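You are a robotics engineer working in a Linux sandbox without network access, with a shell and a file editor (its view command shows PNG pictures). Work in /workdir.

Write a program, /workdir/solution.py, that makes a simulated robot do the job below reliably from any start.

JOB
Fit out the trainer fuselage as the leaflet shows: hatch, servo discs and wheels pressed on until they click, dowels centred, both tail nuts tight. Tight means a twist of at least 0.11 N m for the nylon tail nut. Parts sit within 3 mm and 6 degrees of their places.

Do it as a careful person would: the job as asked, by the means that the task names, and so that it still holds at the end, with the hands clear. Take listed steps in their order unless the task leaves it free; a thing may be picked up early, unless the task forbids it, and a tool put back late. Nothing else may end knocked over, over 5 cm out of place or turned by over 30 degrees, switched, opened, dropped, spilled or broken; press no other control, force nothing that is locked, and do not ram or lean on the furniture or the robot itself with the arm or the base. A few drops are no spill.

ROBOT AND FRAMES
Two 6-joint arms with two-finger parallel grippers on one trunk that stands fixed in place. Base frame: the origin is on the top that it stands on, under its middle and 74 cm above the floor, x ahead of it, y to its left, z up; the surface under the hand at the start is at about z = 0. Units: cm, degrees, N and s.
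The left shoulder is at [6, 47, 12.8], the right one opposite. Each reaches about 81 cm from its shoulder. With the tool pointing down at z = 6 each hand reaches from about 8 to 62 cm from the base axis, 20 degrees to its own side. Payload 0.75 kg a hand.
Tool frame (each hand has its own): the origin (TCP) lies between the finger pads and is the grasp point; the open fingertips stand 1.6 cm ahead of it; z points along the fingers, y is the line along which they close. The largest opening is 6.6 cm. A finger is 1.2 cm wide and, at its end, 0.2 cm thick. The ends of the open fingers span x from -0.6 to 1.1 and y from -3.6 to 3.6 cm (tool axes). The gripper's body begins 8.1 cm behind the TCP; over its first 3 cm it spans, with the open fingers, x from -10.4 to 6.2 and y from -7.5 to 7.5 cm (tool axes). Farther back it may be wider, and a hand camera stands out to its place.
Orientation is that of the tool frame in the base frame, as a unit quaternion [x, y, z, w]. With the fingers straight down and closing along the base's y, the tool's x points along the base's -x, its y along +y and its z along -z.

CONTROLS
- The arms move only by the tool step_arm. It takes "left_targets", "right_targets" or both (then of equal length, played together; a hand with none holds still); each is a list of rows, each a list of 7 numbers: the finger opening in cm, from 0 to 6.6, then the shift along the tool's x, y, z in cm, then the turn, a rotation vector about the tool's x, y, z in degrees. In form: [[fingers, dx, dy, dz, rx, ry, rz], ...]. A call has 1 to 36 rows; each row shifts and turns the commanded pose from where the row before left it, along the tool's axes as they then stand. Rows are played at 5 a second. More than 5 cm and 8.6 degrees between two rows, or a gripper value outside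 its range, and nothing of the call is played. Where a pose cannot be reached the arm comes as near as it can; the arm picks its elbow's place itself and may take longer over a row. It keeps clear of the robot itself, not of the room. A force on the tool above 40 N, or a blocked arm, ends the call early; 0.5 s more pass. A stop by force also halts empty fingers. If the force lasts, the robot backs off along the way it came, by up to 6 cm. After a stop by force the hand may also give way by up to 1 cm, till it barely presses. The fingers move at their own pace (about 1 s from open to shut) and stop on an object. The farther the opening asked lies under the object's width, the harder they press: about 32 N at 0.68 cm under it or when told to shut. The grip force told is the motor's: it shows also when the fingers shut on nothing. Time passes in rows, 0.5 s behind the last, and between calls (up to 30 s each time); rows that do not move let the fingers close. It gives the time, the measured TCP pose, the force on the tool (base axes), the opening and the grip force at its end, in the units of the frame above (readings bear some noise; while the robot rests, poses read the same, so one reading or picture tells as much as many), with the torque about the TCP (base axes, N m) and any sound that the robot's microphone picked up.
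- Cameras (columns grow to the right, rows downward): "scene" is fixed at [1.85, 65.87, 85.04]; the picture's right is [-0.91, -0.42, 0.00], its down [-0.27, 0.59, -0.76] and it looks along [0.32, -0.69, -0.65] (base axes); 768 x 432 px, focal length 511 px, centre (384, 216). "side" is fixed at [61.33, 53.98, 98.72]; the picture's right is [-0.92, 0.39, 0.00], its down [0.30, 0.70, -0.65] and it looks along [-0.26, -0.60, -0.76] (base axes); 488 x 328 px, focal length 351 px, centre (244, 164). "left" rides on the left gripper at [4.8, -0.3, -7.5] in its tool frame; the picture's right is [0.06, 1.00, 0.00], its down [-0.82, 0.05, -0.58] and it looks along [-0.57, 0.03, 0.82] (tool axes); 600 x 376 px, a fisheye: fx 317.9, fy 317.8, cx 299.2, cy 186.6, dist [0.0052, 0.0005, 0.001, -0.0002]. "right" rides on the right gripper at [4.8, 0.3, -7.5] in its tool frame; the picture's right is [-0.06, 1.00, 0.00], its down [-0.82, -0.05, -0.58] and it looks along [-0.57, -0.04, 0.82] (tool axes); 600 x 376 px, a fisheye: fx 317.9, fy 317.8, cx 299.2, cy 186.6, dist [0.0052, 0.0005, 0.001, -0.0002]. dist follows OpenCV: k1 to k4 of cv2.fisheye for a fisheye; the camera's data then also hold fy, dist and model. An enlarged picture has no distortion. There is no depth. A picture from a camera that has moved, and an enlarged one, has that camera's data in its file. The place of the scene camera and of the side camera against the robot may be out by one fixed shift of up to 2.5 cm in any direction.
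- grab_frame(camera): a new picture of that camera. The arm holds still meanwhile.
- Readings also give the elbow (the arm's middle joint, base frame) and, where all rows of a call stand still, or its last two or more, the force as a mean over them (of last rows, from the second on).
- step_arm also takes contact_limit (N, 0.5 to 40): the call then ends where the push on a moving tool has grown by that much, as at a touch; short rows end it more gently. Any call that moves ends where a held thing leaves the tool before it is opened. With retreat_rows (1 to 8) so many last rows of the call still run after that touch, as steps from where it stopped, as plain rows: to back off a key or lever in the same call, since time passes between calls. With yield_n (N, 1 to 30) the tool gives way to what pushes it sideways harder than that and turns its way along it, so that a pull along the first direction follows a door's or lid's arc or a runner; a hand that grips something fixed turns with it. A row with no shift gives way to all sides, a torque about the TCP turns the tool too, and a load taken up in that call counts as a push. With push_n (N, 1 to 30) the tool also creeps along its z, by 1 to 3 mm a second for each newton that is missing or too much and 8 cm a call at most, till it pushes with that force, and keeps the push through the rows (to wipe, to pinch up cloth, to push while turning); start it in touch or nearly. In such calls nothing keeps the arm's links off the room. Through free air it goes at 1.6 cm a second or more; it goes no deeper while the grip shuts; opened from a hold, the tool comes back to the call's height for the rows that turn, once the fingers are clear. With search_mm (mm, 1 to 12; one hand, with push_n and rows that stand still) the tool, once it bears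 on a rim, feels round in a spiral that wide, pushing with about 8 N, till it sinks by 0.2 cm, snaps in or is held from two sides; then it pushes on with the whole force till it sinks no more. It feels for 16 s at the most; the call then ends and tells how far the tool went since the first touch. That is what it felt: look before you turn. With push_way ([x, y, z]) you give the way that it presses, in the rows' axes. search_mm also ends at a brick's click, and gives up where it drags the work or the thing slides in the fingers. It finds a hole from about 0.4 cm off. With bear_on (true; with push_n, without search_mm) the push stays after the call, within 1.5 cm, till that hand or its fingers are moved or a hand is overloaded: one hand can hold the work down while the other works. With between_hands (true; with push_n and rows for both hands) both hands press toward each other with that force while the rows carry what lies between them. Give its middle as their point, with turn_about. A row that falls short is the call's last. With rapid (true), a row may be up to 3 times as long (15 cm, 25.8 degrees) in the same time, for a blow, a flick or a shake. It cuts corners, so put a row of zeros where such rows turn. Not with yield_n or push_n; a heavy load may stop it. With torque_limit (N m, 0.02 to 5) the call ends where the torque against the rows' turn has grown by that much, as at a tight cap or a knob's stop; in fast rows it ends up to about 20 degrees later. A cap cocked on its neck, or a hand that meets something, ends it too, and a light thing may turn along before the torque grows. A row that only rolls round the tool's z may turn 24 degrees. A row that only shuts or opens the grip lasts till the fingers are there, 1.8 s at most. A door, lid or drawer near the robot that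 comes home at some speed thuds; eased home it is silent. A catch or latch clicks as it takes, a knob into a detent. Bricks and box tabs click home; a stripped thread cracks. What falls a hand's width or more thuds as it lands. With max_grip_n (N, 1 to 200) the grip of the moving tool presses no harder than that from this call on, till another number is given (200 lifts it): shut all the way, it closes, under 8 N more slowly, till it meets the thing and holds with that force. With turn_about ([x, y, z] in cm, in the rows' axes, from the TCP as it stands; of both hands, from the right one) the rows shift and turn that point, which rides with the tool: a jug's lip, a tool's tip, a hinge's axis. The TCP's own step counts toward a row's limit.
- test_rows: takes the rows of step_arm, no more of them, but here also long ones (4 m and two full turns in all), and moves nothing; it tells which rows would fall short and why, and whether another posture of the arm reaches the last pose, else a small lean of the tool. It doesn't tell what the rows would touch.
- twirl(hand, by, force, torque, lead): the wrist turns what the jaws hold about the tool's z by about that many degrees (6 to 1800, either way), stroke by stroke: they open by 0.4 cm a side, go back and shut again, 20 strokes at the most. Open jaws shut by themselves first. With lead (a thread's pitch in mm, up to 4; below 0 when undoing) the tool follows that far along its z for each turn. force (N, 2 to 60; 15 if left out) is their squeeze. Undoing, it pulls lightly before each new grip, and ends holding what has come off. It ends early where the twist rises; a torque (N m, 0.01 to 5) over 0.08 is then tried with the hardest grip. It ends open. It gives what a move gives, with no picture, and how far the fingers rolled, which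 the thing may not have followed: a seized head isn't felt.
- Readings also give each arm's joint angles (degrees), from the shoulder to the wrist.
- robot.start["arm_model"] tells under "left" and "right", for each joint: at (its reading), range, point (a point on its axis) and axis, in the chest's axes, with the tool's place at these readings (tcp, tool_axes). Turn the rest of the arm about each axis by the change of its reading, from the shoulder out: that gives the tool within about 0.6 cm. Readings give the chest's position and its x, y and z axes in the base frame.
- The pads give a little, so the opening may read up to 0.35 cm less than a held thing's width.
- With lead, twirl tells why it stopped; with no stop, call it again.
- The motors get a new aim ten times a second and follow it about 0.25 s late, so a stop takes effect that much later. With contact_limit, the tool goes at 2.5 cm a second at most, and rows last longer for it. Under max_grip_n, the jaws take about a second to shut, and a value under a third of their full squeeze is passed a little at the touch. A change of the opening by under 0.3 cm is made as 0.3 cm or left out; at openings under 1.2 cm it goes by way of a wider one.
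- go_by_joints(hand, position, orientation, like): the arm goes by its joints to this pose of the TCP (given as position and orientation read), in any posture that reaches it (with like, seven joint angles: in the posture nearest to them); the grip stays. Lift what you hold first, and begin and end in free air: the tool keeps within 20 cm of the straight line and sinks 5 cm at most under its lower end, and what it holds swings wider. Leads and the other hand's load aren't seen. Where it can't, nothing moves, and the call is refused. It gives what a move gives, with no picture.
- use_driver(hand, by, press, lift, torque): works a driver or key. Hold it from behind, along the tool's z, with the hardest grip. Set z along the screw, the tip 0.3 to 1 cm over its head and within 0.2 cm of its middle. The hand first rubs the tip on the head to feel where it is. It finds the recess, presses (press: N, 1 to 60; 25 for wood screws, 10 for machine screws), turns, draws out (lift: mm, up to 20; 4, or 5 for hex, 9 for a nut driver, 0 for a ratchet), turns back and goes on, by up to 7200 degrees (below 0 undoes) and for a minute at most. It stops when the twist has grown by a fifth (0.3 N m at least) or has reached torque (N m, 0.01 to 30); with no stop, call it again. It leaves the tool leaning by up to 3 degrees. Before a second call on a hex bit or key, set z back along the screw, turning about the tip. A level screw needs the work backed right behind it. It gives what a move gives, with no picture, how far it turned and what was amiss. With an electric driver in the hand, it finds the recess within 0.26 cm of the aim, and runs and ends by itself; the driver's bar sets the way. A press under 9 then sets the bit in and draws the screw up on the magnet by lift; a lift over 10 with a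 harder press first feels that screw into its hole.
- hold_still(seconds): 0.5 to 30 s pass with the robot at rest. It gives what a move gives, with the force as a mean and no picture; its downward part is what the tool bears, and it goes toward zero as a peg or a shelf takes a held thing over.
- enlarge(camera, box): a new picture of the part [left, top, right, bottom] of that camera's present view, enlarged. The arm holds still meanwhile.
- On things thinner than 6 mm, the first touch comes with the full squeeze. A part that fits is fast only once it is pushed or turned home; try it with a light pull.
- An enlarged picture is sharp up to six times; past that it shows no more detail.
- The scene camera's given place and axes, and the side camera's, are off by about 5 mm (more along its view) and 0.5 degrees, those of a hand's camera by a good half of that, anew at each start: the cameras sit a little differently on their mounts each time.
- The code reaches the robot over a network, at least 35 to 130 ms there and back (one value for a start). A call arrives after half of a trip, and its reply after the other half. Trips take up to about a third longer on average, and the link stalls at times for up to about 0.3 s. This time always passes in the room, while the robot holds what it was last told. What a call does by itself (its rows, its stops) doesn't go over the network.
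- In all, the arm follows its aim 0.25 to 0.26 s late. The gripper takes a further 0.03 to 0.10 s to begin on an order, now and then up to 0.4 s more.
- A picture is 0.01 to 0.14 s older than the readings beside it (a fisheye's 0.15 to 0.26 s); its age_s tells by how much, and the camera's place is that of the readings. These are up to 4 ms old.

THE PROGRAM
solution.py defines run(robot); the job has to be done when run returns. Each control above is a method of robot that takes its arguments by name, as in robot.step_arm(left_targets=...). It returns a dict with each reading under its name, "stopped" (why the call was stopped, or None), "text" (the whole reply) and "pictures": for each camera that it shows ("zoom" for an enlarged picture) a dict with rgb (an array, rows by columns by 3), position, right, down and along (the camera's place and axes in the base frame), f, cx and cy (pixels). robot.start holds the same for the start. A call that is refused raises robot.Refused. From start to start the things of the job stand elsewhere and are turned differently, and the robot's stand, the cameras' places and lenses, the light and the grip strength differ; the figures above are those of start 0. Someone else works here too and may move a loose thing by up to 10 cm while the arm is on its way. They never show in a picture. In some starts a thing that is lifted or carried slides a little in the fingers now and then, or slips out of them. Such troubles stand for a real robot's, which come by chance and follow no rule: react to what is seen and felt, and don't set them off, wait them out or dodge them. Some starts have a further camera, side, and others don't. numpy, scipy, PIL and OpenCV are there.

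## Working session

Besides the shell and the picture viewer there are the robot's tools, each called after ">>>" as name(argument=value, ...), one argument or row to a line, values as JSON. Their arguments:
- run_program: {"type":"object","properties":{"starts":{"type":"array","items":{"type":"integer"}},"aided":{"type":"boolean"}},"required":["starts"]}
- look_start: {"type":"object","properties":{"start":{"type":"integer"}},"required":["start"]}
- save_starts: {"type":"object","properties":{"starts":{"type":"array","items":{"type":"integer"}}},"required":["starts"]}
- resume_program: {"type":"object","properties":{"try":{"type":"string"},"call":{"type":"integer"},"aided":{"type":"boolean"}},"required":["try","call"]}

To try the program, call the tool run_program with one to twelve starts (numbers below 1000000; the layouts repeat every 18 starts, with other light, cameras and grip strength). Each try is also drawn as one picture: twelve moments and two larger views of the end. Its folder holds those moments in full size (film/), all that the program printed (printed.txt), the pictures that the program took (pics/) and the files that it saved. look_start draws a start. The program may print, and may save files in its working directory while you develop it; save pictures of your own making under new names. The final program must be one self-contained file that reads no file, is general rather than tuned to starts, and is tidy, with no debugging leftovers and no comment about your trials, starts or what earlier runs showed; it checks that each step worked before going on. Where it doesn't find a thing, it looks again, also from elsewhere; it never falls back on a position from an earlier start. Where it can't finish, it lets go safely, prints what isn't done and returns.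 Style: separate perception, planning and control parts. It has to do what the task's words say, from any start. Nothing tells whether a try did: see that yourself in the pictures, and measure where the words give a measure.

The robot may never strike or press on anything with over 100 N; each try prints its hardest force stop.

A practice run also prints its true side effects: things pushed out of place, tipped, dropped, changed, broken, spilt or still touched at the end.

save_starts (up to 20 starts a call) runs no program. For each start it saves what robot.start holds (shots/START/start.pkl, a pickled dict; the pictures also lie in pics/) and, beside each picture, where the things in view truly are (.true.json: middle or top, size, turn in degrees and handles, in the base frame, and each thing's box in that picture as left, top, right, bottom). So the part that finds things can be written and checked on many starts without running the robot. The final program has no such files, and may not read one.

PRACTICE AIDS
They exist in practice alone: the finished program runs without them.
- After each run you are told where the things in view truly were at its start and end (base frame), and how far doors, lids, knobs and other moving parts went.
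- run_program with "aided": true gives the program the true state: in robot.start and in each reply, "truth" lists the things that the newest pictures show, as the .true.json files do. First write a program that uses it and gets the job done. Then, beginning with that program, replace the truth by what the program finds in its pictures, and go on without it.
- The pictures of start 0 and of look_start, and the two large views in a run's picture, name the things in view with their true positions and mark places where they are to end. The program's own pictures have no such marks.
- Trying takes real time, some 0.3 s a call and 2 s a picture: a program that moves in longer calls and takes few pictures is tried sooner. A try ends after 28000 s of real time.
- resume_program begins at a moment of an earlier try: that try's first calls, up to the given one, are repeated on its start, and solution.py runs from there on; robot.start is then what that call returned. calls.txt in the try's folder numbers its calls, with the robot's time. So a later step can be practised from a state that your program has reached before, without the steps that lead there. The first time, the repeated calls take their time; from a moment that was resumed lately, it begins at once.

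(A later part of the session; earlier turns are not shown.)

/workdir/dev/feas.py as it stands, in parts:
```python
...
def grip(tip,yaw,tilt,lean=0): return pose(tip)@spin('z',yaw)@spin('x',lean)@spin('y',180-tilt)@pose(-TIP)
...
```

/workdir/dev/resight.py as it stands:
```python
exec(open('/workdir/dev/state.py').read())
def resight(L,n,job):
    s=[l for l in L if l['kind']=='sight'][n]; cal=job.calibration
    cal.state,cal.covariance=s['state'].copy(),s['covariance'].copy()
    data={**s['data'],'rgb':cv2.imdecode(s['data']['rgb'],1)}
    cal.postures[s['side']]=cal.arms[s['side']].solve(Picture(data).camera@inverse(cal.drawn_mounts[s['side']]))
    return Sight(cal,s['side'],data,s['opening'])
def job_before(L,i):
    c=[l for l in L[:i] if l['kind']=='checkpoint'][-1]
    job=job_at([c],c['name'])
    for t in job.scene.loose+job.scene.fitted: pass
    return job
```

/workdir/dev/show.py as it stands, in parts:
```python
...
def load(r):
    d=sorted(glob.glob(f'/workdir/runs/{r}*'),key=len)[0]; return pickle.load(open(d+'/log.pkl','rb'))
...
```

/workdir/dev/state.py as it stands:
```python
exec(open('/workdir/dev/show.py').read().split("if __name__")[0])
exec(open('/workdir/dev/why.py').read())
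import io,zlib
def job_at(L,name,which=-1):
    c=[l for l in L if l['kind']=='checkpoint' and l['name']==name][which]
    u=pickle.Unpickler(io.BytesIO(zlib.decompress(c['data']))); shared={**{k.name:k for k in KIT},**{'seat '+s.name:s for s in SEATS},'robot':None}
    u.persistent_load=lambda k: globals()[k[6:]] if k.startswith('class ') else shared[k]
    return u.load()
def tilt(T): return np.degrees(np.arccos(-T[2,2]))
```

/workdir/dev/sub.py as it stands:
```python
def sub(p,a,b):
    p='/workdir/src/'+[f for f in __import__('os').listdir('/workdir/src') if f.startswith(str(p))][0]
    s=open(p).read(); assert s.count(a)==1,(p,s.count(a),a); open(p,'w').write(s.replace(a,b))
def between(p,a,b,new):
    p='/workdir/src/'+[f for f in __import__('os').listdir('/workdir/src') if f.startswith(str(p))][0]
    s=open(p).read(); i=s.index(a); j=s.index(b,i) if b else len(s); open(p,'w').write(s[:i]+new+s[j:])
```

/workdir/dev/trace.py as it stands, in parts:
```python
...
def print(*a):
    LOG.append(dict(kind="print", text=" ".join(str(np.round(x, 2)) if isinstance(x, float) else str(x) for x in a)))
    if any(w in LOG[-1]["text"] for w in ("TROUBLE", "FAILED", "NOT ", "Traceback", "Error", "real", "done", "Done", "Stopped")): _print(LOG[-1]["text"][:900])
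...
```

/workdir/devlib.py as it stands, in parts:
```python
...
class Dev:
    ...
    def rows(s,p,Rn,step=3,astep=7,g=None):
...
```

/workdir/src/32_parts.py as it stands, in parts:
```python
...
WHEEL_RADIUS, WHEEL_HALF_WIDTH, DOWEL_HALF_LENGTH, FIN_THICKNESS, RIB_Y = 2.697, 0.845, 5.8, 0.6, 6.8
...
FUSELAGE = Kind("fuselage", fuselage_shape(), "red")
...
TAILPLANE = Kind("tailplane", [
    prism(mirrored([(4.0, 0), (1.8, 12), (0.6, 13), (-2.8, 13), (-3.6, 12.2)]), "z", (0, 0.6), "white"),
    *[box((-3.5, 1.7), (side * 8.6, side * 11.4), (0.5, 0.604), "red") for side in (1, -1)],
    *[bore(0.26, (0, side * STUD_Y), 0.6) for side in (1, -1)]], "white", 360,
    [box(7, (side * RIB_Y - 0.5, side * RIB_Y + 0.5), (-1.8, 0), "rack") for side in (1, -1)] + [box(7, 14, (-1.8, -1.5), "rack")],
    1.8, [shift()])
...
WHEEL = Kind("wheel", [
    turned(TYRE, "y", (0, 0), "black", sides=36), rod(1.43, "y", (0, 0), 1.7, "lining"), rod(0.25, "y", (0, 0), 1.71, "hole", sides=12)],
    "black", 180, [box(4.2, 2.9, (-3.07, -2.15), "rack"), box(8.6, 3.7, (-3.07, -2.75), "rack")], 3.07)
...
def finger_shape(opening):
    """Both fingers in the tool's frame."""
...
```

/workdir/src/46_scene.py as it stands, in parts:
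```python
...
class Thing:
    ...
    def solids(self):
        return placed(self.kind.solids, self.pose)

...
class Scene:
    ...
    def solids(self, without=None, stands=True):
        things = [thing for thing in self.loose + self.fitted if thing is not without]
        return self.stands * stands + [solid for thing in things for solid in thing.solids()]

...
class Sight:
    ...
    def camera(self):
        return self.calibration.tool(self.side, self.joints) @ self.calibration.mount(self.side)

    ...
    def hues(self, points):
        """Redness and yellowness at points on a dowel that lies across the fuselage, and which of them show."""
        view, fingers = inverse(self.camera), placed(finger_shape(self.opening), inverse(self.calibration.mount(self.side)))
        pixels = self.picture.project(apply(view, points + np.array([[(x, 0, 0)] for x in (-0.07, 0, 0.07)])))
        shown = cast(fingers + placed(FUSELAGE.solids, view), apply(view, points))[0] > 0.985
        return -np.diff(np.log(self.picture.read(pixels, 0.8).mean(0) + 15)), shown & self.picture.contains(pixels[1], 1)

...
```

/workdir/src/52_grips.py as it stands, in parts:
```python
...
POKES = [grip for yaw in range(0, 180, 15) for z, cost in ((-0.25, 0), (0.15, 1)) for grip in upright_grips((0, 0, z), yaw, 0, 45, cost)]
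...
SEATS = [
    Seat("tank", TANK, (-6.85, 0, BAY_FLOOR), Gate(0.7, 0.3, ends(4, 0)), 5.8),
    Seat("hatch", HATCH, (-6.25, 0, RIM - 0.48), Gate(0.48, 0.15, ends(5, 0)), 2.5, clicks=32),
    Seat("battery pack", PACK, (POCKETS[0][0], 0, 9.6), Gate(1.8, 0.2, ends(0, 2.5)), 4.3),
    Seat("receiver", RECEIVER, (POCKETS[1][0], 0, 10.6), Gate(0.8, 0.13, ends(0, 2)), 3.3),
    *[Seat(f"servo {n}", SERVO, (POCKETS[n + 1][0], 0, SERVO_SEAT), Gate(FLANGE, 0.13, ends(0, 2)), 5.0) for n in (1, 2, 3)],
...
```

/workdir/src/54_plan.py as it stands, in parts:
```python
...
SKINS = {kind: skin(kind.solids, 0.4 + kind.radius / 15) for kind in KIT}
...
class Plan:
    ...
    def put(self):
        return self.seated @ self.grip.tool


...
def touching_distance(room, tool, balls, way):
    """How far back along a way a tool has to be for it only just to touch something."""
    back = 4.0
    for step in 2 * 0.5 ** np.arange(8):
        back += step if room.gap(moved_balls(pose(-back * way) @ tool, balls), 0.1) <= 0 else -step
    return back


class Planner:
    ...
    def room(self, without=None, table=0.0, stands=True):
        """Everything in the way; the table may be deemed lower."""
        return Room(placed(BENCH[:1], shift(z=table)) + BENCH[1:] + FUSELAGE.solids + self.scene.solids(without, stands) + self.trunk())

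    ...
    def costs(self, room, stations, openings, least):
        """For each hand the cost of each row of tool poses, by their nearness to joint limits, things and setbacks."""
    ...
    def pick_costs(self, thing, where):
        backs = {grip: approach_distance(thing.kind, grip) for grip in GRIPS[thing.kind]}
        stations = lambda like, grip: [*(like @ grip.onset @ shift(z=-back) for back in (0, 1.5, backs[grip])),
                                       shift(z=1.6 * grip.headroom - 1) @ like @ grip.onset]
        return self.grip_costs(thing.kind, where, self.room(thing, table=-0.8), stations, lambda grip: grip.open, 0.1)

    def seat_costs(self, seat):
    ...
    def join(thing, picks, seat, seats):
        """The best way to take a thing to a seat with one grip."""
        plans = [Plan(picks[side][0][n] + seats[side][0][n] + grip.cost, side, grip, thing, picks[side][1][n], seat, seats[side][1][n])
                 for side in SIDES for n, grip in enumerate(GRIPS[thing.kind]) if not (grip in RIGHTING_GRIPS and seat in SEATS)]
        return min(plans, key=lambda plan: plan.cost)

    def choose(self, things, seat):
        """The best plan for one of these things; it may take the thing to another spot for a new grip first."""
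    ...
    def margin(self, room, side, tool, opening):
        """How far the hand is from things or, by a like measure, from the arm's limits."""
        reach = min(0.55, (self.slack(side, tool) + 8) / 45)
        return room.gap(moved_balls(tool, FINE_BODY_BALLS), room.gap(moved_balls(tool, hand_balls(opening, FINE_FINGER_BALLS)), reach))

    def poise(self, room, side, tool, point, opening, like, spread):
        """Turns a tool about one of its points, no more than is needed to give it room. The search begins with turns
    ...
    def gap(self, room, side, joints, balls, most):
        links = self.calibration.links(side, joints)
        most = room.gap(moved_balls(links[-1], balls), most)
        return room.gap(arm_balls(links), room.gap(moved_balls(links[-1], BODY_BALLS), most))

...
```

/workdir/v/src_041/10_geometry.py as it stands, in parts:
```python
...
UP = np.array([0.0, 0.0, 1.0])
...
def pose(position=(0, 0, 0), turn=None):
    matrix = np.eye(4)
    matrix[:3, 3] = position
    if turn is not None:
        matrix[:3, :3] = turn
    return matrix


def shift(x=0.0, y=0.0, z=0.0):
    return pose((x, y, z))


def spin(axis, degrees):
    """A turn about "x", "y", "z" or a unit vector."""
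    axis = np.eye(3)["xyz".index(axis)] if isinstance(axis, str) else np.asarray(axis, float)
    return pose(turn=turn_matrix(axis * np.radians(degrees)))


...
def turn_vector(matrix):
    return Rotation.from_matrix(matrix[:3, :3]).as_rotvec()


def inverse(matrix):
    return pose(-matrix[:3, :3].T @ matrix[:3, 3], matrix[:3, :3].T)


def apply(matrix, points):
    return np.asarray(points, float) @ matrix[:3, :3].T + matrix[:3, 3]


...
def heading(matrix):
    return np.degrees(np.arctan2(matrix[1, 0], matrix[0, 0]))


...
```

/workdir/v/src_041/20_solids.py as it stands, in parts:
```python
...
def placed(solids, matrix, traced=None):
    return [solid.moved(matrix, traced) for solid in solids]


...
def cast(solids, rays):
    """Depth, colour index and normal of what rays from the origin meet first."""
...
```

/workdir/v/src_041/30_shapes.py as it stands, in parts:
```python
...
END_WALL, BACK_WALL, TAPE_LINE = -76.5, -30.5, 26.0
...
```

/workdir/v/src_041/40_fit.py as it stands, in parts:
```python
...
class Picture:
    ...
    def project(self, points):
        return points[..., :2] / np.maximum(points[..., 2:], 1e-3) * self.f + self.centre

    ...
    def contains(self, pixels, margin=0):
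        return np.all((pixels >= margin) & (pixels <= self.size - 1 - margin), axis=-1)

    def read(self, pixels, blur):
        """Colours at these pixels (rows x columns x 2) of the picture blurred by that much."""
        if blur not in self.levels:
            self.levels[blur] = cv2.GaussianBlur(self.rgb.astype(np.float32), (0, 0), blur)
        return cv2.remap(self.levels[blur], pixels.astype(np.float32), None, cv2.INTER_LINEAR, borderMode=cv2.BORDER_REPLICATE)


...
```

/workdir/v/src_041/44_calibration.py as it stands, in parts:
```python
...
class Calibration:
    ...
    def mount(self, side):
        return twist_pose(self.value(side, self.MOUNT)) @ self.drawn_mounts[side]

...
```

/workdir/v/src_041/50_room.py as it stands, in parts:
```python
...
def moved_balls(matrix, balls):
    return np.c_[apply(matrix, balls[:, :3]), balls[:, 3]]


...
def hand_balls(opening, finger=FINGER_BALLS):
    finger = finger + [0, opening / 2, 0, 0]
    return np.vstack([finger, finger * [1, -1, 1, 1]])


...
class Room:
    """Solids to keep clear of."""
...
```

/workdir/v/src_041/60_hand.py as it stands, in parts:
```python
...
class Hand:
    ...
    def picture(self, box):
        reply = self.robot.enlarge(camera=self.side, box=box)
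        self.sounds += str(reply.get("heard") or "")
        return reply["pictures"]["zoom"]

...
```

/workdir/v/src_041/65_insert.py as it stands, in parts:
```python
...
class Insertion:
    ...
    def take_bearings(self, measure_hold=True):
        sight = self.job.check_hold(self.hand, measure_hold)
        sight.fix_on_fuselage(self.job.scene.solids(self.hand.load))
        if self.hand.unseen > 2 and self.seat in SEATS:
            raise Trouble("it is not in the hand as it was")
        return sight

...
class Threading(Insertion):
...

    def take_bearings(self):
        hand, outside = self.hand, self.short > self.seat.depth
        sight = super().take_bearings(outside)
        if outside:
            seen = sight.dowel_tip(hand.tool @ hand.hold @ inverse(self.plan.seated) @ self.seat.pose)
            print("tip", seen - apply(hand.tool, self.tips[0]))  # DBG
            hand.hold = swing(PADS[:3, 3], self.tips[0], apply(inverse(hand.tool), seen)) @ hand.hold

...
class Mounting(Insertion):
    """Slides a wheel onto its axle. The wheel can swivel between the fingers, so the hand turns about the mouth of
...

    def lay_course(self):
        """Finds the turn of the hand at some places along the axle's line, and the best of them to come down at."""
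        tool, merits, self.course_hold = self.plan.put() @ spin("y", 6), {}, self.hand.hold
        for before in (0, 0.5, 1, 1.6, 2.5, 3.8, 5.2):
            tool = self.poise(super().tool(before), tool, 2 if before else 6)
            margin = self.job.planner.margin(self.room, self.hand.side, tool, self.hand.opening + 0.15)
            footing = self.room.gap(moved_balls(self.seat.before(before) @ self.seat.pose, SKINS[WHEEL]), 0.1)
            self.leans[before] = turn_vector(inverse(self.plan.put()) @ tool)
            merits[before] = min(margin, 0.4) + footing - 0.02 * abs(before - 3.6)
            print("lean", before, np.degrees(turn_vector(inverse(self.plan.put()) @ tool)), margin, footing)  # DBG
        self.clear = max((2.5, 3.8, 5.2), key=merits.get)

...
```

```bash
cd /workdir && cat > /tmp/e4.py <<'EOF'
exec(open('/workdir/dev/sub.py').read())
between(46,'    def hues(self, points):','    def woodiness','''    def hues(self, points):
        """Redness and yellowness at points on a dowel that lies across the fuselage, and which of them show.
        The fingers are dark, so a bright point shows however near to them it is."""
        view, fingers = inverse(self.camera), placed(finger_shape(self.opening), inverse(self.calibration.mount(self.side)))
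        pixels = self.picture.project(apply(view, points + np.array([[(x, 0, 0)] for x in (-0.07, 0, 0.07)])))
        colours, clear_of = self.picture.read(pixels, 0.8).mean(0), lambda solids: cast(solids, apply(view, points))[0] > 0.985
        shown = clear_of(placed(FUSELAGE.solids, view)) & (clear_of(fingers) | (colours.max(1) > 95))
        return -np.diff(np.log(colours + 15)), shown & self.picture.contains(pixels[1], 1)

''')
EOF
python /tmp/e4.py; python dev/show.py 041_start54 1262 1300 | cut -c1-230; python dev/show.py 041_start56 1385 1420 | cut -c1-230
```

```text
1262   homed [-0.01  0.04  0.07]
1263 t1313.9 send cmd [75.46 43.39 59.93] aim [74.99 44.   60.88] err [-0.03 -0.03  0.11  0.02  0.02 -0.14] ++---+ bias [-0.13  0.07 -0.14] tip [12.51 25.59  2.85]
1264   homed [-0.06 -0.01 -0.05]
1265 t1315.5 r take/grasp/set_fingers n1  tip [12.67 25.58  2.87] lag [-0.3   0.69  0.9  -0.19  0.05 -0.12] ++---+ F [-1.3 -8.1  0.7] o5.32  
1266 >> wheel grip miss [ 0.1  -0.02 -0.03] width -0.07 tilt 25.87 right 26.9
1267 t1317.1 r carry_out/trace/follow n5  tip [12.61 25.6   6.26] lag [-0.34  2.29  0.92 -0.07  0.24  0.01] +---++ F [ 1.3 -0.7 -3.8] o5.32  
1269   fit s130 wheel q0.95 n356 s0.5 d [ 0.03 -0.05 -0.02] [-0.18 -0.47 -0.27]
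1270 >> held 0.95 [ 0.06 -0.03  0.01  0.51  0.18  0.18]
1271 >> lean 0 [-5.3  12.79 -3.34] 0.07 0.06
1272 >> lean 0.5 [-3.93 11.14 -0.92] 0.02 0.06
1273 >> lean 1 [-3.53  5.23 -1.78] -0.04 0.06
1274 >> lean 1.6 [-3.28  1.71 -1.89] -0.05 0.06
1275 >> lean 2.5 [-0.51 -3.7   0.62] -0.11 0.1
1276 >> lean 3.8 [ 6.45 -3.76 -2.6 ] -0.08 0.1
1277 >> lean 5.2 [ 6.75 -7.86 -2.36] -0.08 0.1
1278 t1330.3 r go/travel/follow n19  tip [ -9.19 -13.65   7.85] lag [ 0.46  0.45  1.02 -0.04 -0.37  0.08] -+--+- F [-3.6 -2.7  0. ] o5.32  
1280   fit s131 wheel q0.94 n358 s0.1 d [-0.  0. -0.] [-0.13 -0.07 -0.05]
1281 >> held 0.94 [-0.    0.    0.    0.07  0.13  0.04]
1282   fit s131 fuselage q0.75 n352 s1.1 d [-0.02  0.03  0.  ] [ 0.05 -0.04  0.12]
1283 t1334.8 r come_near/trace/follow n11  tip [ -9.22 -13.02   3.64] lag [ 0.72 -3.21  9.   -0.06 -4.87 -0.46] -+-+++ F [2.1 2.8 1.6] o5.32  
1284 >> down [ 0.19  0.58 -0.2 ] [2.1, 2.8, 1.6]
1285 t1336.6 send cmd [35.89 49.52 42.3 ] aim [36.1  51.83 42.34] err [ 0.84  1.35 -1.5   0.04 -0.96 -0.42] --++-+ bias [-0.13  0.07 -0.14] tip [ -8.62 -12.32   3.62]
1286 >> right wheel TROUBLE stopped (right hand): the force on the tool passed its limit at 40 N (the readings are from after the stop); the commanded pose is now the measured one at [12.49 25.6   3.07] from 
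1287 >> lean 0 [-4.01 12.45 -0.8 ] 0.07 0.06
1288 >> lean 0.5 [-0.5   8.91  2.27] 0.08 0.06
1289 >> lean 1 [0.23 6.4  2.12] 0.17 0.06
1290 >> lean 1.6 [0.49 2.76 2.05] 0.12 0.06
1291 >> lean 2.5 [ 5.41 -1.85  7.22] 0.15 0.1
1292 >> lean 3.8 [ 7.86 -7.76 -6.41] 0.24 0.1
1293 >> lean 5.2 [  9.85 -15.49  -6.25] 0.41 0.1
1294 t1346.0 send cmd [36.73 50.85 40.8 ] aim [36.94 53.18 40.85] err [ 0.    0.14 -0.27 -0.03  0.29  0.03] --++-+ bias [-0.13  0.07 -0.14] tip [ -8.64 -12.31   3.6 ]
1295 t1350.3 r draw_out/trace/follow n18  tip [ -9.39 -14.9    7.65] lag [ 0.29  2.63 -0.59  0.14  0.89  0.3 ] --+++- F [12.3 10.4  0.1] o5.32  
1296 t1357.0 r go/travel/follow n19  tip [12.66 25.88  5.16] lag [-0.12  0.64  0.37  0.02  0.14 -0.18] ++++-+ F [-0.6 -3.7  1.3] o5.32  
1298   fit s132 wheel q0.95 n362 s0.1 d [-0. -0. -0.] [ 0.09 -0.07  0.02]
1299 >> held 0.95 [ 0.    0.    0.    0.07 -0.08 -0.03]
1385   fit s135 fuselage q0.73 n833 s1.5 d [-0.01 -0.02 -0.01] [ 0.13 -0.09  0.01]
1386   fit s135 wheel q0.86 n159 s1.8 d [-0.03  0.03 -0.04] [ 4.27 -0.71  0.08]
1387 >> right wheel seen 0.86 short, aside 0.1 0.07 angle 2.43
1388 == left wheel call 720
1389 t1360.3 l go/travel/follow n26  tip [16.   21.76  6.79] lag [ 0.17  1.1  -0.13 -0.16 -0.07  0.02] --++-- F [ 2.9 -3.6 -1.9] o6.59  
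1391   fit s136 wheel q0.72 n206 s2.3 d [-0.13 -0.05 -0.04] [-0.63  0.05 -0.45]
1392 t1361.3 send cmd [-52.77   3.68 126.39] aim [-53.22   5.07 125.85] err [ 0.24 -0.32  0.52 -0.48 -0.13  0.22] +-+--+ bias [-0.11  0.31 -0.26] tip [16.32 22.38  6.52]
1393   homed [-0.13  0.48  0.16]
1394 t1362.1 send cmd [-52.65   5.11 127.38] aim [-52.94   5.35 127.19] err [ 0.03 -0.22  0.14  0.01 -0.13  0.33] ++++-- bias [0.06 0.09 0.1 ] tip [16.73 22.3   5.94]
1395   homed [-0.11  0.13  0.1 ]
1396 t1362.9 send cmd [-52.35   5.64 128.38] aim [-52.63   5.66 128.32] err [-0.04  0.22 -0.09  0.05  0.16 -0.12] ++++-- bias [ 0.06 -0.13  0.24] tip [17.18 22.4   5.38]
1397   homed [ 0.02  0.01 -0.01]
1398 t1364.5 l take/stroke/follow n5  tip [18.3  23.2   3.77] lag [-0.2   0.33 -0.29 -0.21  0.12  0.05] ++++-- F [ 0.9 -1.7  2.3] o6.59  
1399 t1365.4 send cmd [-52.14   5.93 133.41] aim [-52.45   6.09 133.25] err [ 0.    0.1  -0.02 -0.   -0.03 -0.28] ++++-- bias [0.03 0.03 0.18] tip [18.64 23.43  3.35]
1400   homed [-0.01 -0.   -0.03]
1401 t1365.4 send cmd [-52.09   6.13 134.58] aim [-52.4    6.28 134.4 ] err [-0.04 -0.09 -1.16 -0.04  1.3  -0.26] ++++-- bias [0.03 0.03 0.17] tip [18.64 23.43  3.35]
1402 >> left wheel TROUBLE out of reach at [18.89 23.61  3.05] from [18.89 23.61  3.05]
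1403 t1369.4 l go/travel/follow n16  tip [15.47 20.84 29.12] lag [-0.56  0.59  0.79  0.16  0.26 -0.62] +---++ F [-0.2 -0.2 -3.6] o6.59  
1405   fit s137 fuselage q0.71 n295 s0.9 d [-0.06 -0.02  0.01] [-0.06  0.03 -0.08]
1406 >> left wheel NOT SEATED
1407 t1378.6 l go/travel/follow n13  tip [16.84 22.03  7.79] lag [ 0.43 -0.19  0.05 -0.03  0.07  0.09] -+++-+ F [0.2 0.2 1.8] o3.3  
1409   fit s138 wheel q0.85 n115 s0.9 d [-0.01 -0.05  0.07] [-0.23  0.05  0.36]
1410 t1379.5 send cmd [-53.17  -5.62 131.63] aim [-52.8   -5.48 131.6 ] err [ 0.02  0.19 -0.03 -0.06 -0.07 -0.01] -++--+ bias [0.03 0.03 0.17] tip [16.77 22.57  7.18]
1411   homed [-0.27  0.28 -0.01]
1412 t1380.4 send cmd [-52.23  -5.47 132.91] aim [-52.52  -5.2  132.85] err [ 0.01 -0.1   0.11  0.06 -0.14  0.17] ++++-- bias [0.05 0.16 0.15] tip [17.22 22.64  6.58]
1413   homed [-0.1   0.14 -0.  ]
1414 t1381.2 send cmd [-51.92  -5.11 133.86] aim [-52.21  -4.95 133.9 ] err [ 0.09  0.06 -0.12 -0.05  0.09  0.17] ++++-- bias [0.06 0.06 0.26] tip [17.53 22.65  6.09]
1415   homed [-0.03 -0.03  0.03]
1416 t1382.6 l take/stroke/follow n4  tip [18.17 23.05  4.84] lag [-0.03  0.16 -0.12 -0.08  0.06  0.27] ++++-- F [-0.5 -0.9  1.5] o3.3  
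1417 t1383.5 send cmd [-51.92  -4.32 137.39] aim [-52.15  -4.13 137.32] err [ 0.16 -0.07 -0.03  0.13  0.13 -0.49] ++++-- bias [0.12 0.1  0.17] tip [18.43 23.23  4.38]
1418   homed [ 0.06 -0.06  0.05]
1419 t1384.3 send cmd [-51.9   -3.93 138.48] aim [-52.12  -3.78 138.39] err [ 0.12  0.2  -0.17  0.12  0.26 -0.57] ++++-- bias [0.12 0.06 0.16] tip [18.67 23.43  3.8 ]
```

View /workdir/v/b_041.png

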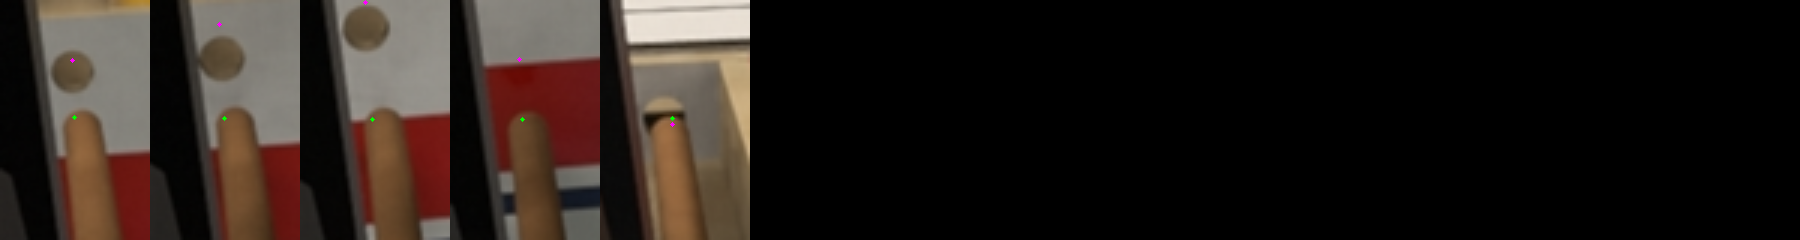

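```bash
cd /workdir && cat > /tmp/t5.py <<'EOF'
import glob,pickle,re
for d in sorted(glob.glob('/workdir/runs/04[1]_*')+glob.glob('/workdir/runs/038_*')):
    L=pickle.load(open(d+'/log.pkl','rb')); rows=[];cur=[]
    for l in L:
        if l['kind']=='checkpoint' and 'wheel' in l['name']: rows.append(l['name'][0])
        if l['kind']=='print' and l['text'].startswith('lean'):
            cur.append(l['text'].split()[-2])
            if len(cur)==7: rows.append('['+' '.join(cur)+']'); cur=[]
    print(d[-11:],' '.join(rows))
EOF
python /tmp/t5.py
```

```text
038_start42 r [0.55 0.55 0.55 0.55 0.55 0.55 0.55] l [0.55 0.55 0.55 0.55 0.55 0.55 0.55]
038_start43 r [0.55 0.55 0.55 0.55 0.55 0.55 0.55] l [0.55 0.55 0.55 0.55 0.55 0.55 0.55]
038_start44 r [0.55 0.55 0.55 0.55 0.55 0.55 0.55] l [0.55 0.55 0.55 0.55 0.55 0.55 0.55]
038_start45 r [0.55 0.55 0.55 0.55 0.55 0.55 0.55] l [0.55 0.55 0.55 0.55 0.55 0.55 0.55]
038_start46 r [0.47 0.5 0.53 0.55 0.55 0.55 0.55] l [0.55 0.55 0.55 0.55 0.55 0.55 0.55]
038_start47 r [0.5 0.54 0.55 0.55 0.55 0.55 0.55] l [0.55 0.55 0.55 0.55 0.55 0.55 0.55]
038_start48 r [0.52 0.55 0.55 0.55 0.55 0.55 0.55] l [0.55 0.55 0.55 0.55 0.55 0.55 0.55]
038_start49 r [0.55 0.55 0.55 0.55 0.55 0.55 0.55] l [0.55 0.55 0.55 0.55 0.55 0.55 0.55]
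038_start50 r [0.55 0.55 0.55 0.55 0.55 0.55 0.55] l [0.55 0.55 0.55 0.55 0.55 0.55 0.55]
038_start51 r [0.49 0.53 0.55 0.55 0.55 0.55 0.55] l [0.55 0.55 0.55 0.55 0.55 0.55 0.55]
038_start52 r [0.55 0.55 0.55 0.55 0.55 0.55 0.55] l [0.55 0.55 0.55 0.55 0.55 0.55 0.55]
038_start53 
041_start54 r [0.07 0.02 -0.04 -0.05 -0.11 -0.08 -0.08] [0.07 0.08 0.17 0.12 0.15 0.24 0.41] [0.12 0.02 -0.1 0.13 0.15 0.16 0.4] l [0.55 0.55 0.55 0.55 0.55 0.55 0.55]
041_start55 r [0.55 0.55 0.55 0.55 0.55 0.55 0.55] l [0.55 0.55 0.55 0.55 0.55 0.55 0.55]
041_start56 r [0.55 0.55 0.55 0.55 0.55 0.55 0.55] l [0.55 0.55 0.55 0.55 0.55 0.55 0.55]
041_start57 r [0.55 0.55 0.55 0.55 0.55 0.55 0.55] l [0.55 0.55 0.55 0.55 0.55 0.55 0.55]
041_start58 r [0.09 0.05 0.2 0.25 0.21 0.21 0.27] l [0.55 0.55 0.55 0.55 0.55 0.55 0.55]
041_start59 r [0.46 0.5 0.53 0.55 0.55 0.55 0.55] l [0.55 0.55 0.55 0.55 0.55 0.55 0.55]
041_start60 r [0.55 0.55 0.55 0.55 0.55 0.55 0.55] l [0.55 0.55 0.55 0.55 0.55 0.55 0.55]
041_start61 r [0.55 0.55 0.55 0.55 0.55 0.55 0.55] l [0.55 0.55 0.55 0.55 0.55 0.55 0.55]
041_start62 r [0.55 0.55 0.55 0.55 0.55 0.55 0.55] l [0.55 0.55 0.55 0.55 0.55 0.55 0.55]
041_start63 
041_start64 r [0.47 0.51 0.54 0.55 0.55 0.55 0.55] l [0.55 0.55 0.55 0.55 0.55 0.55 0.55]
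041_start65 r [0.52 0.55 0.55 0.55 0.55 0.55 0.55] l [0.55 0.55 0.55 0.55 0.55 0.55 0.55]
```

```bash
cd /workdir && cat > /tmp/e5.py <<'EOF'
exec(open('/workdir/dev/sub.py').read())
between(65,'    def lay_course(self):','    def take_bearings(self):\n        super().take_bearings()\n        if angle','''    def draft_course(self):
        """The turn of the hand at some places along the axle's line, and the room that it has there."""
        tool, leans, margins = self.plan.put() @ spin("y", 6), {}, {}
        for before in (0, 0.5, 1, 1.6, 2.5, 3.8, 5.2):
            tool = self.poise(super().tool(before), tool, 2 if before else 6)
            leans[before] = turn_vector(inverse(self.plan.put()) @ tool)
            margins[before] = min(0.4, self.job.planner.margin(self.room, self.hand.side, tool, self.hand.opening + 0.15))
        return leans, margins

    def lay_course(self):
        """Takes the roomiest of some courses, and finds the best place on it to come down at."""
        drafts, self.course_hold = [self.draft_course()], self.hand.hold
        if min(drafts[0][1].values()) < 0.3:
            drafts += [self.draft_course() for _ in range(5)]
        self.leans, margins = max(drafts, key=lambda draft: min(draft[1].values()) + np.mean(list(draft[1].values())))
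        footing = lambda before: self.room.gap(moved_balls(self.seat.before(before) @ self.seat.pose, SKINS[WHEEL]), 0.1)
        self.clear = max((2.5, 3.8, 5.2), key=lambda before: margins[before] + footing(before) - 0.02 * abs(before - 3.6))
        print("course", self.clear, np.array(list(margins.values())))  # DBG

''')
EOF
python /tmp/e5.py; cat > /tmp/t6.py <<'EOF'
exec(open('/workdir/dev/resight.py').read())
L=load(sys.argv[1]); job=job_at(L,'right wheel'); job.scene.mistakes=[]
plan=job.planner.choose([t for t in job.scene.loose if t.kind is WHEEL],SEATS[16])
hand=job.hands[plan.side]; hand.load,hand.hold,hand.opening=plan.thing,inverse(plan.grip.tool),5.32
print(plan.side,plan.cost,plan.seat.name)
for k in range(4):
    t=time.time(); m=Mounting(job,hand,plan); print(round(time.time()-t,1),np.degrees(np.array(list(m.leans.values()))).round(0).tolist())
for k in range(5): print(np.array(list(m.draft_course()[1].values())))
EOF
(timeout 400 python /tmp/t6.py 041_start58 > /tmp/o1.txt 2>&1 &) ; timeout 400 python /tmp/t6.py 041_start54; sleep 3; cat /tmp/o1.txt; cat src/15_arm.py
```

```text
right 7.747265592515661 right wheel
course 5.2 [0.1  0.07 0.13 0.11 0.14 0.24 0.38]
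30.7 [[-5.0, 13.0, -3.0], [-4.0, 11.0, -1.0], [0.0, 7.0, 2.0], [0.0, 3.0, 2.0], [5.0, -1.0, 7.0], [7.0, -7.0, -10.0], [10.0, -15.0, -6.0]]
course 5.2 [0.1  0.07 0.13 0.17 0.14 0.15 0.26]
23.5 [[-4.0, 13.0, -2.0], [-4.0, 11.0, -1.0], [0.0, 7.0, 2.0], [2.0, 3.0, 3.0], [5.0, -1.0, 7.0], [8.0, -8.0, 11.0], [10.0, -17.0, 16.0]]
course 5.2 [0.1  0.07 0.13 0.17 0.14 0.15 0.37]
24.1 [[-4.0, 13.0, -2.0], [-4.0, 11.0, -1.0], [0.0, 7.0, 2.0], [2.0, 4.0, 3.0], [5.0, -1.0, 7.0], [8.0, -8.0, 11.0], [10.0, -15.0, -6.0]]
course 5.2 [0.08 0.07 0.13 0.17 0.14 0.15 0.38]
22.8 [[-4.0, 12.0, -1.0], [-4.0, 11.0, -1.0], [0.0, 7.0, 2.0], [2.0, 3.0, 3.0], [5.0, -1.0, 7.0], [8.0, -8.0, 11.0], [10.0, -15.0, -6.0]]
[ 0.1   0.07 -0.06  0.16  0.14  0.15  0.38]
[ 0.08  0.07 -0.06  0.17  0.13  0.15  0.39]
[ 0.05  0.07 -0.07  0.17  0.14  0.22  0.38]
[ 0.04  0.07  0.13  0.17  0.14  0.15 -0.08]
[0.13 0.04 0.13 0.17 0.14 0.15 0.38]
right 7.172801903510065 right wheel
course 5.2 [0.18 0.17 0.23 0.22 0.22 0.22 0.4 ]
28.7 [[-4.0, 13.0, -1.0], [-0.0, 10.0, 2.0], [1.0, 7.0, 2.0], [3.0, 4.0, 4.0], [6.0, -1.0, 8.0], [9.0, -8.0, 12.0], [10.0, -15.0, -6.0]]
course 5.2 [0.18 0.11 0.23 0.22 0.22 0.29 0.4 ]
23.3 [[-4.0, 13.0, -1.0], [-3.0, 12.0, -0.0], [1.0, 7.0, 2.0], [3.0, 4.0, 4.0], [6.0, -1.0, 8.0], [8.0, -7.0, -7.0], [10.0, -15.0, -6.0]]
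course 5.2 [0.18 0.16 0.23 0.22 0.21 0.29 0.4 ]
25.4 [[-4.0, 13.0, -2.0], [-0.0, 10.0, 1.0], [1.0, 7.0, 2.0], [3.0, 4.0, 5.0], [6.0, -1.0, 7.0], [9.0, -7.0, -7.0], [10.0, -14.0, -8.0]]
course 5.2 [0.18 0.11 0.23 0.22 0.21 0.29 0.4 ]
22.8 [[-4.0, 13.0, -1.0], [-3.0, 12.0, 0.0], [1.0, 7.0, 2.0], [3.0, 4.0, 5.0], [6.0, -1.0, 8.0], [9.0, -7.0, -7.0], [10.0, -15.0, -6.0]]
[0.16 0.11 0.22 0.22 0.21 0.3  0.4 ]
[0.18 0.11 0.22 0.22 0.21 0.23 0.4 ]
[0.18 0.11 0.23 0.22 0.21 0.29 0.4 ]
[ 0.15  0.11  0.22  0.22  0.22  0.23 -0.09]
[0.18 0.11 0.23 0.22 0.2  0.29 0.4 ]


# ======================================================================================================
# KINEMATICS
# ======================================================================================================
class Kinematics:
    """Waist, shoulder, elbow and a roll-pitch-roll wrist, with the lengths and limits of the robot's arm model."""

    def __init__(self, start, side):
        model, joints = start["arm_model"][side], [0, 1, 3, 4, 5, 6]
        points = np.array(model["point"])
        upper = points[3] - points[1]
        self.shoulder = points[1] + [0, 0, start["chest position"][2]]
        self.lengths = np.linalg.norm([upper, points[5] - points[3], model["tcp"] - points[5]], axis=1)
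        self.bend = np.degrees(np.arctan2(np.cross(UP, upper) @ model["axis"][1], upper[2])) - model["at"][1]
        self.limits = np.array(model["range"])[joints]

    def frames(self, joints):
        """The frames of the six joints, then the tool's."""
        upper = self.lengths[0] * np.array([np.sin(np.radians(self.bend)), 0, np.cos(np.radians(self.bend))])
        links = [self.shoulder, 0 * UP, upper, self.lengths[1] * UP, 0 * UP, 0 * UP]
        frames = [np.eye(4)]
        for link, axis, angle in zip(links, "zyyzyz", joints):
            frames.append(frames[-1] @ pose(link) @ spin(axis, angle))
        return frames[1:] + [frames[-1] @ shift(z=self.lengths[2])]

    def tool(self, joints):
        return self.frames(joints)[-1]

    def twists(self, joints):
        """The motion of the tool, as a twist in the base frame, for one degree of each joint (columns)."""
        axes = [(frame[:3, 3], frame[:3, "xyz".index(axis)]) for frame, axis in zip(self.frames(joints), "zyyzyz")]
        return np.radians([np.r_[np.cross(point, axis), axis] for point, axis in axes]).T

    def solve(self, tools):
        """Joint angles for tool poses, with the elbow up and the wrist bent down; NaN where they are clearly too far."""
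        upper, fore, hand = self.lengths
        x, y, z = np.moveaxis(tools[..., :3, 3] - hand * tools[..., :3, 2] - self.shoulder, -1, 0)
        waist, distance = np.arctan2(y, x), np.sqrt(x * x + y * y + z * z)
        cosine = (distance ** 2 - upper ** 2 - fore ** 2) / (2 * upper * fore)
        fold = np.where(np.abs(cosine) < 1.03, np.arccos(cosine.clip(-1, 1)), np.nan)
        raised = np.arctan2(np.hypot(x, y), z) - np.arctan2(fore * np.sin(fold), upper + fore * np.cos(fold))
        c, s, cp, sp = np.cos(waist), np.sin(waist), np.cos(raised + fold), np.sin(raised + fold)
        forearm = np.moveaxis(np.array([[c * cp, s * cp, -sp], [-s, c, 0 * c], [c * sp, s * sp, cp]]), (0, 1), (-2, -1))
        w = forearm @ tools[..., :3, :3]
        wrist = np.arctan2(w[..., 1, 2], w[..., 0, 2]), np.arccos(w[..., 2, 2].clip(-1, 1)), np.arctan2(w[..., 2, 1], -w[..., 2, 0])
        return np.degrees(np.stack([waist, raised, fold, *wrist], axis=-1)) + [0, -self.bend, self.bend, 0, 0, 0]

    @staticmethod
    def sweep(first, second):
        """Roughly how many centimetres the hand travels between two sets of joint angles."""
        return np.linalg.norm((second - first) * [0.85, 0.85, 0.7, 0.35, 0.35, 0.2])

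    def slack(self, joints):
        """Degrees left to the nearest joint limit, stretched elbow or straight wrist; below zero out of reach."""
        low = np.maximum(self.limits[:, 0], [-110, -180, self.bend + 12, -110, 14, -180])
        high = np.minimum(self.limits[:, 1], [110, 180, 165, 110, 180, 180])
        return np.nan_to_num(np.minimum(joints - low, high - joints).min(-1), nan=-90)
```

```bash
cd /workdir && cat > /tmp/e6.py <<'EOF'
exec(open('/workdir/dev/sub.py').read())
sub(65,'''        """Takes the roomiest of some courses, and finds the best place on it to come down at."""
        drafts, self.course_hold = [self.draft_course()], self.hand.hold
        if min(drafts[0][1].values()) < 0.3:
            drafts += [self.draft_course() for _ in range(5)]
        self.leans, margins = max(drafts, key=lambda draft: min(draft[1].values()) + np.mean(list(draft[1].values())))
''','''        """Drafts courses till one is clear of everything, and finds the best place on it to come down at."""
        drafts, tightest, self.course_hold = [], lambda draft: min(draft[1].values()), self.hand.hold
        while len(drafts) < 6 and not any(tightest(draft) > 0.03 for draft in drafts):
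            drafts.append(self.draft_course())
        self.leans, margins = max(drafts, key=tightest)
''')
EOF
python /tmp/e6.py; cat > /tmp/t7.py <<'EOF'
exec(open('/workdir/dev/resight.py').read())
L=load('041_start55'); job=job_at(L,'tailplane'); job.scene.mistakes=[]
th=[t for t in job.scene.loose if t.kind is TAILPLANE][0]; self=job.planner; seat=SEATS[12]
print(th.pose[:3,3],heading(th.pose),job.calibration.arms['right'].shoulder,apply(inverse(job.calibration.fuselage),job.calibration.arms['right'].shoulder), END_WALL)
seats=self.seat_costs(seat); stands=Room(self.scene.stands)
thing=th; thing.pose=shift(-70.34,15.47,1.78)@spin('z',18.1)
print('now',self.join(thing,self.pick_costs(thing,thing.pose),seat,seats).cost, min(c.min() for c,_ in self.pick_costs(thing,thing.pose).values()))
swung = lambda end, distance: (thing.pose @ shift(y=-end * RIB_Y) @ spin("z", -end * np.degrees(distance / (RIB_Y + 10))) @ shift(y=end * RIB_Y))
steady = lambda where: all(stands.gap(moved_balls(where, np.array([[x, 0, -1.65, 0]])), 1) < 0 for x in (-1.5, 0.8))
for end in (1,-1):
    for d in (-3.6,-2.6,-1.6,-0.8,0.8,1.6,2.6,3.6,4.6):
        w=swung(end,d); print(end,d,w[:2,3],round(heading(w)),steady(w),round(self.join(thing,self.pick_costs(thing,w),seat,seats).cost,1))
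EOF
python /tmp/t7.py; python dev/show.py 041_start55 p 88 91 93 97
```

```text
[-71.19  14.88   1.83] 5.7568380249525335 [  6.   -47.    12.82] [-54.61  33.24  12.82] -76.5
now inf 0.0685196204255959
1 -3.6 [-71.67  14.87] 30 True 2.7
1 -2.6 [-71.31  15.07] 27 True inf
1 -1.6 [-70.95  15.24] 24 True inf
1 -0.8 [-70.65  15.36] 21 True inf
1 0.8 [-70.03  15.56] 15 True inf
1 1.6 [-69.72  15.64] 13 True inf
1 2.6 [-69.32  15.72] 9 True inf
1 3.6 [-68.92  15.77] 6 True inf
1 4.6 [-68.51  15.8 ] 2 False inf
-1 -3.6 [-71.76  15.17] 6 True inf
-1 -2.6 [-71.36  15.22] 9 True inf
-1 -1.6 [-70.96  15.3 ] 13 True inf
-1 -0.8 [-70.65  15.38] 15 True inf
-1 0.8 [-70.03  15.58] 21 True 1.6
-1 1.6 [-69.73  15.7 ] 24 True 0.5
-1 2.6 [-69.37  15.87] 27 True 0.2
-1 3.6 [-69.01  16.07] 30 True 0.2
-1 4.6 [-68.67  16.28] 34 True 0.3
```

View /workdir/v/a.png

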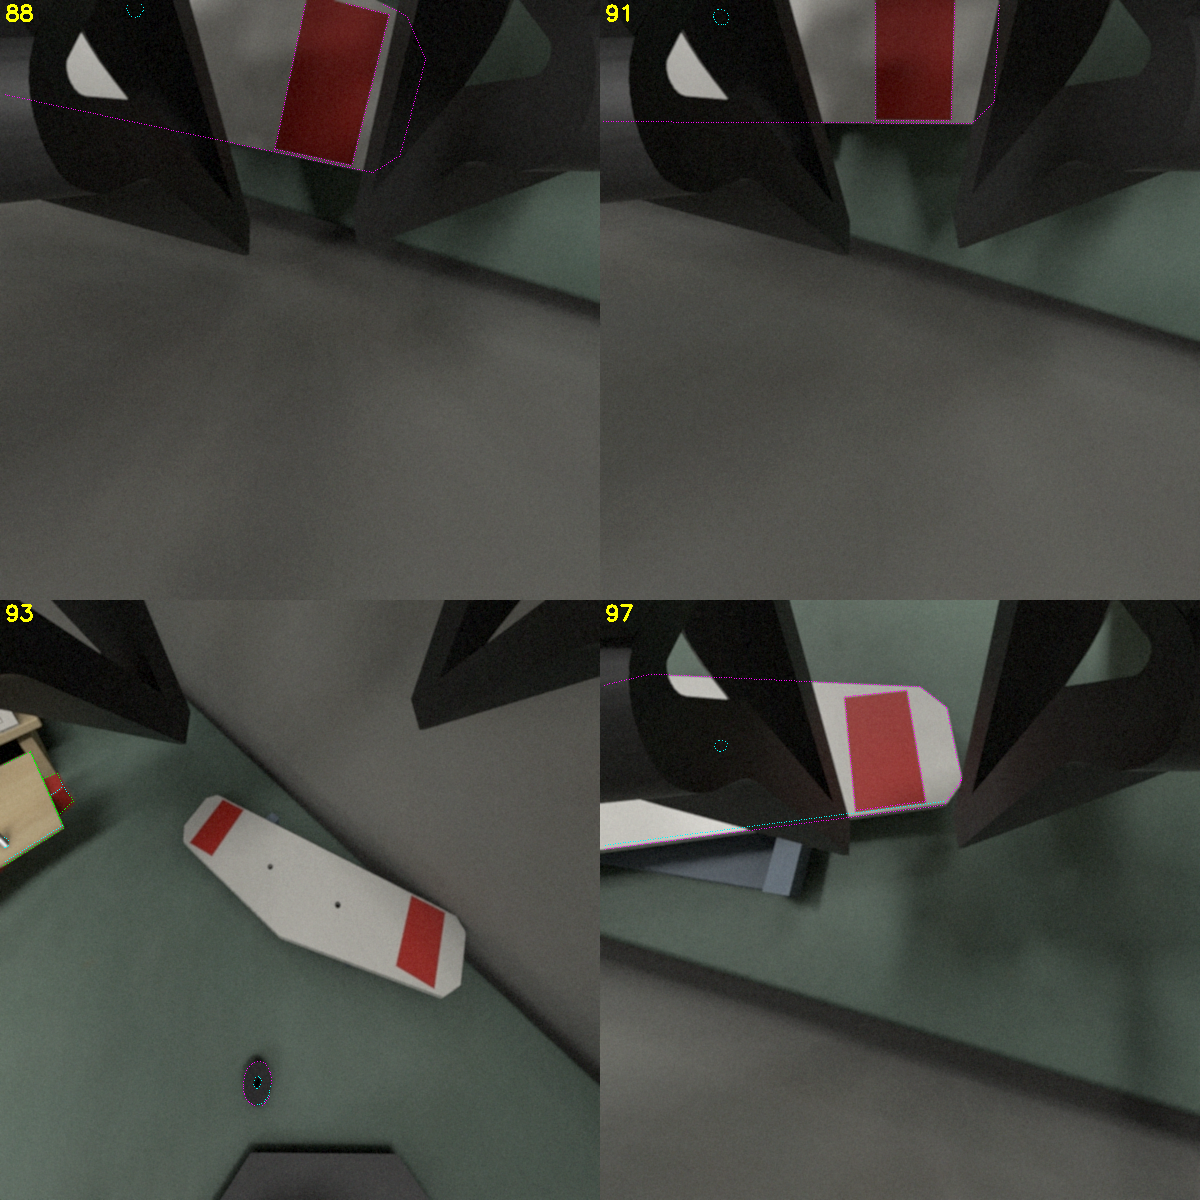

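```bash
cd /workdir && python dev/show.py 041_start55 800 838 | cut -c1-200 | grep -v "send\|homed"; cat > /tmp/t8.py <<'EOF'
exec(open('/workdir/dev/resight.py').read())
L=load('041_start55'); job=job_at(L,'tailplane'); job.scene.mistakes=[]
thing=[t for t in job.scene.loose if t.kind is TAILPLANE][0]; self=job.planner; seat=SEATS[12]
for n in (91,92,94,96):
    s=resight(L,n,job); f=[l for l in L if l['kind']=='fit' and l['sight']==n and l['name']=='tailplane'][-1]
    thing.pose=s.camera@f['pose']; print(n,round(f['quality'],2),thing.pose[:3,3],round(heading(thing.pose),1),thing.pose[:3,2])
    seats, room, plate, stands = self.seat_costs(seat), self.room(thing), Room(thing.solids()), Room(self.scene.stands)
    swung = lambda end, distance: (thing.pose @ shift(y=-end * RIB_Y) @ spin("z", -end * np.degrees(distance / (RIB_Y + 10))) @ shift(y=end * RIB_Y))
    steady = lambda where: all(stands.gap(moved_balls(where, np.array([[x, 0, -1.65, 0]])), 1) < 0 for x in (-1.5, 0.8))
    end=-1
    print([(d,steady(swung(end,d)),round(self.join(thing,self.pick_costs(thing,swung(end,d)),seat,seats).cost,1)) for d in (.8,1.6,2.6,3.6)])
    for distance in (1.6,2.6):
        way, step, stations = np.sign(distance) * thing.pose[:3, 0], min(abs(distance), 2.2), []
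        for poke in POKES:
            tool = thing.pose @ shift(y=10 * end) @ poke.tool
            touch = pose(-touching_distance(plate, tool, hand_balls(0), way) * way) @ tool
            stations.append([pose(move) @ touch for move in (-0.35 * way, step * way + 0.15 * UP, 3 * UP - 0.35 * way)])
        c=self.costs(room, np.array(stations), np.zeros(len(POKES)), 0.2)["right"]; print(distance,np.isfinite(c).sum(),c.min())
EOF
python /tmp/t8.py
```

```text
800 >> nudging [-70.3   14.96   1.78] 6.51 [-74.06   4.81   2.73] [-0.66 -0.26 -0.71] [0.02 0.02 0.02]
801 t620.0 r make_room/stroke/follow n10  tip [-72.77   4.61   1.99] lag [-0.2   1.04 -0.08  0.01 -0.13  0.13] +-++++ F [ 3.3 -2.1 -3.1] o0.0  
802 t621.3 r make_room/stroke/follow n3  tip [-73.51   4.43   1.94] lag [ 0.35  0.15  0.77  0.26 -0.18  0.27] -+---- F [-3.2  1.5  1.5] o0.0  
803 t623.0 r make_room/trace/follow n5  tip [-73.61   4.53   6.05] lag [0.34 0.87 0.91 0.21 0.07 0.27] ---++- F [ 0.3 -0.3 -4.1] o0.0  
804 t624.2 r free_tailplane/make_room/set_fingers n1  tip [-73.6    4.49   6.1 ] lag [ 0.35  0.88  0.6   1.02  0.24 -0.41] ---++- F [ 0.5 -0.6 -4. ] o3.0  
806   fit s91 tailplane q0.93 n184 s1.8 d [-0.8   0.57 -0.01] [0.11 0.03 4.09]
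807 >> dragged to [-70.34  15.47   1.77] 18.1 due [-69.43  15.12   1.78] 14.01
808 t632.0 r go/travel/follow n16  tip [-72.06   4.43   4.7 ] lag [0.39 0.11 0.81 0.23 0.26 0.26] -+---- F [-4.8  2.9  0.2] o3.0  
810   fit s92 tailplane q0.77 n388 s3.1 d [ 0.18 -0.01 -0.18] [-0.13  0.73  0.03]
811 >> tailplane TROUBLE it lies where no hand can get at it
812 t639.9 r go/travel/follow n21  tip [-66.19  20.1   28.9 ] lag [0.73 0.12 0.84 0.02 0.15 0.17] ----++ F [ 0.   0.6 -2.9] o6.6  
814   fit s93 fuselage q0.73 n179 s2.4 d [-0.   -0.08  0.12] [-0.3  -0.1   0.03]
815   fit s93 tail nut q0.68 n65 s1.4 d [0.01 0.22 0.04] [-0.21  0.03  0.  ]
816 t652.1 r go/travel/follow n22  tip [-72.08   4.85   5.01] lag [ 0.23 -0.02  0.83  0.22  0.21 -0.25] -+--+- F [-2.8  2.3  0.9] o3.0  
818   fit s94 tailplane q0.80 n388 s3.9 d [ 0.03 -0.22 -0.26] [0.32 0.47 0.17]
819 >> tailplane TROUBLE it lies where no hand can get at it
820 t662.1 r go/travel/follow n24  tip [-66.25  20.2   28.63] lag [ 0.62 -0.22  0.28 -0.11  0.18  0.24] -++-++ F [0.7 1.3 2.2] o6.6  
822   fit s95 fuselage q0.72 n173 s1.6 d [ 0.04 -0.03  0.  ] [ 0.   -0.1   0.24]
823   fit s95 tail nut q0.64 n63 s1.5 d [-0.01  0.19  0.04] [-0.31  0.11  0.  ]
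824 t673.9 r go/travel/follow n22  tip [-72.06   4.66   4.84] lag [ 0.45  0.1   1.01 -0.24 -0.07  0.99] -+---- F [-2.7  3.3  1.1] o3.0  
826   fit s96 tailplane q0.83 n390 s1.1 d [ 0.04 -0.14 -0.08] [ 0.07 -0.08 -0.61]
827 t678.0 r go/travel/follow n2  tip [-72.25   4.69   4.75] lag [-0.04  0.23  0.71 -0.05  0.13 -0.57] -+-++- F [-3.1  1.9 -0.5] o0.0  
836 >> nudging [-70.2   15.57   1.77] 17.49 [-71.28   4.74   3.12] [-0.25 -0.08 -0.97] [ 0.09 -0.03 -0.03]
837 t683.8 r make_room/stroke/follow n8  tip [-69.96   5.19   1.94] lag [-0.11  0.66  0.24 -0.2   0.13  0.36] +-+-++ F [ 3.8 -2.7 -0.5] o0.0  
91 0.93 [-70.34  15.47   1.77] 18.1 [-0.   -0.01  1.  ]
[(0.8, True, np.float64(1.8)), (1.6, True, np.float64(0.5)), (2.6, True, np.float64(0.2)), (3.6, True, np.float64(0.2))]
1.6 28 0.015886893149197466
2.6 24 0.015886893149197466
92 0.77 [-70.17  15.51   1.6 ] 18.1 [ 0.01 -0.    1.  ]
[(0.8, False, np.float64(1.0)), (1.6, False, np.float64(0.3)), (2.6, False, np.float64(0.2)), (3.6, False, np.float64(0.2))]
1.6 32 0.03996235164018708
2.6 30 0.03996235164018708
94 0.8 [-70.18  15.56   1.65] 18.2 [0.01 0.   1.  ]
[(0.8, False, np.float64(0.9)), (1.6, False, np.float64(0.3)), (2.6, False, np.float64(0.2)), (3.6, False, np.float64(0.2))]
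1.6 33 0.04047442143440541
2.6 33 0.04047442143440541
96 0.83 [-70.2   15.57   1.77] 17.5 [-0.  0.  1.]
[(0.8, True, np.float64(1.5)), (1.6, True, np.float64(0.4)), (2.6, True, np.float64(0.2)), (3.6, True, np.float64(0.2))]
1.6 29 0.02310894398251225
2.6 26 0.02310894398251225
```

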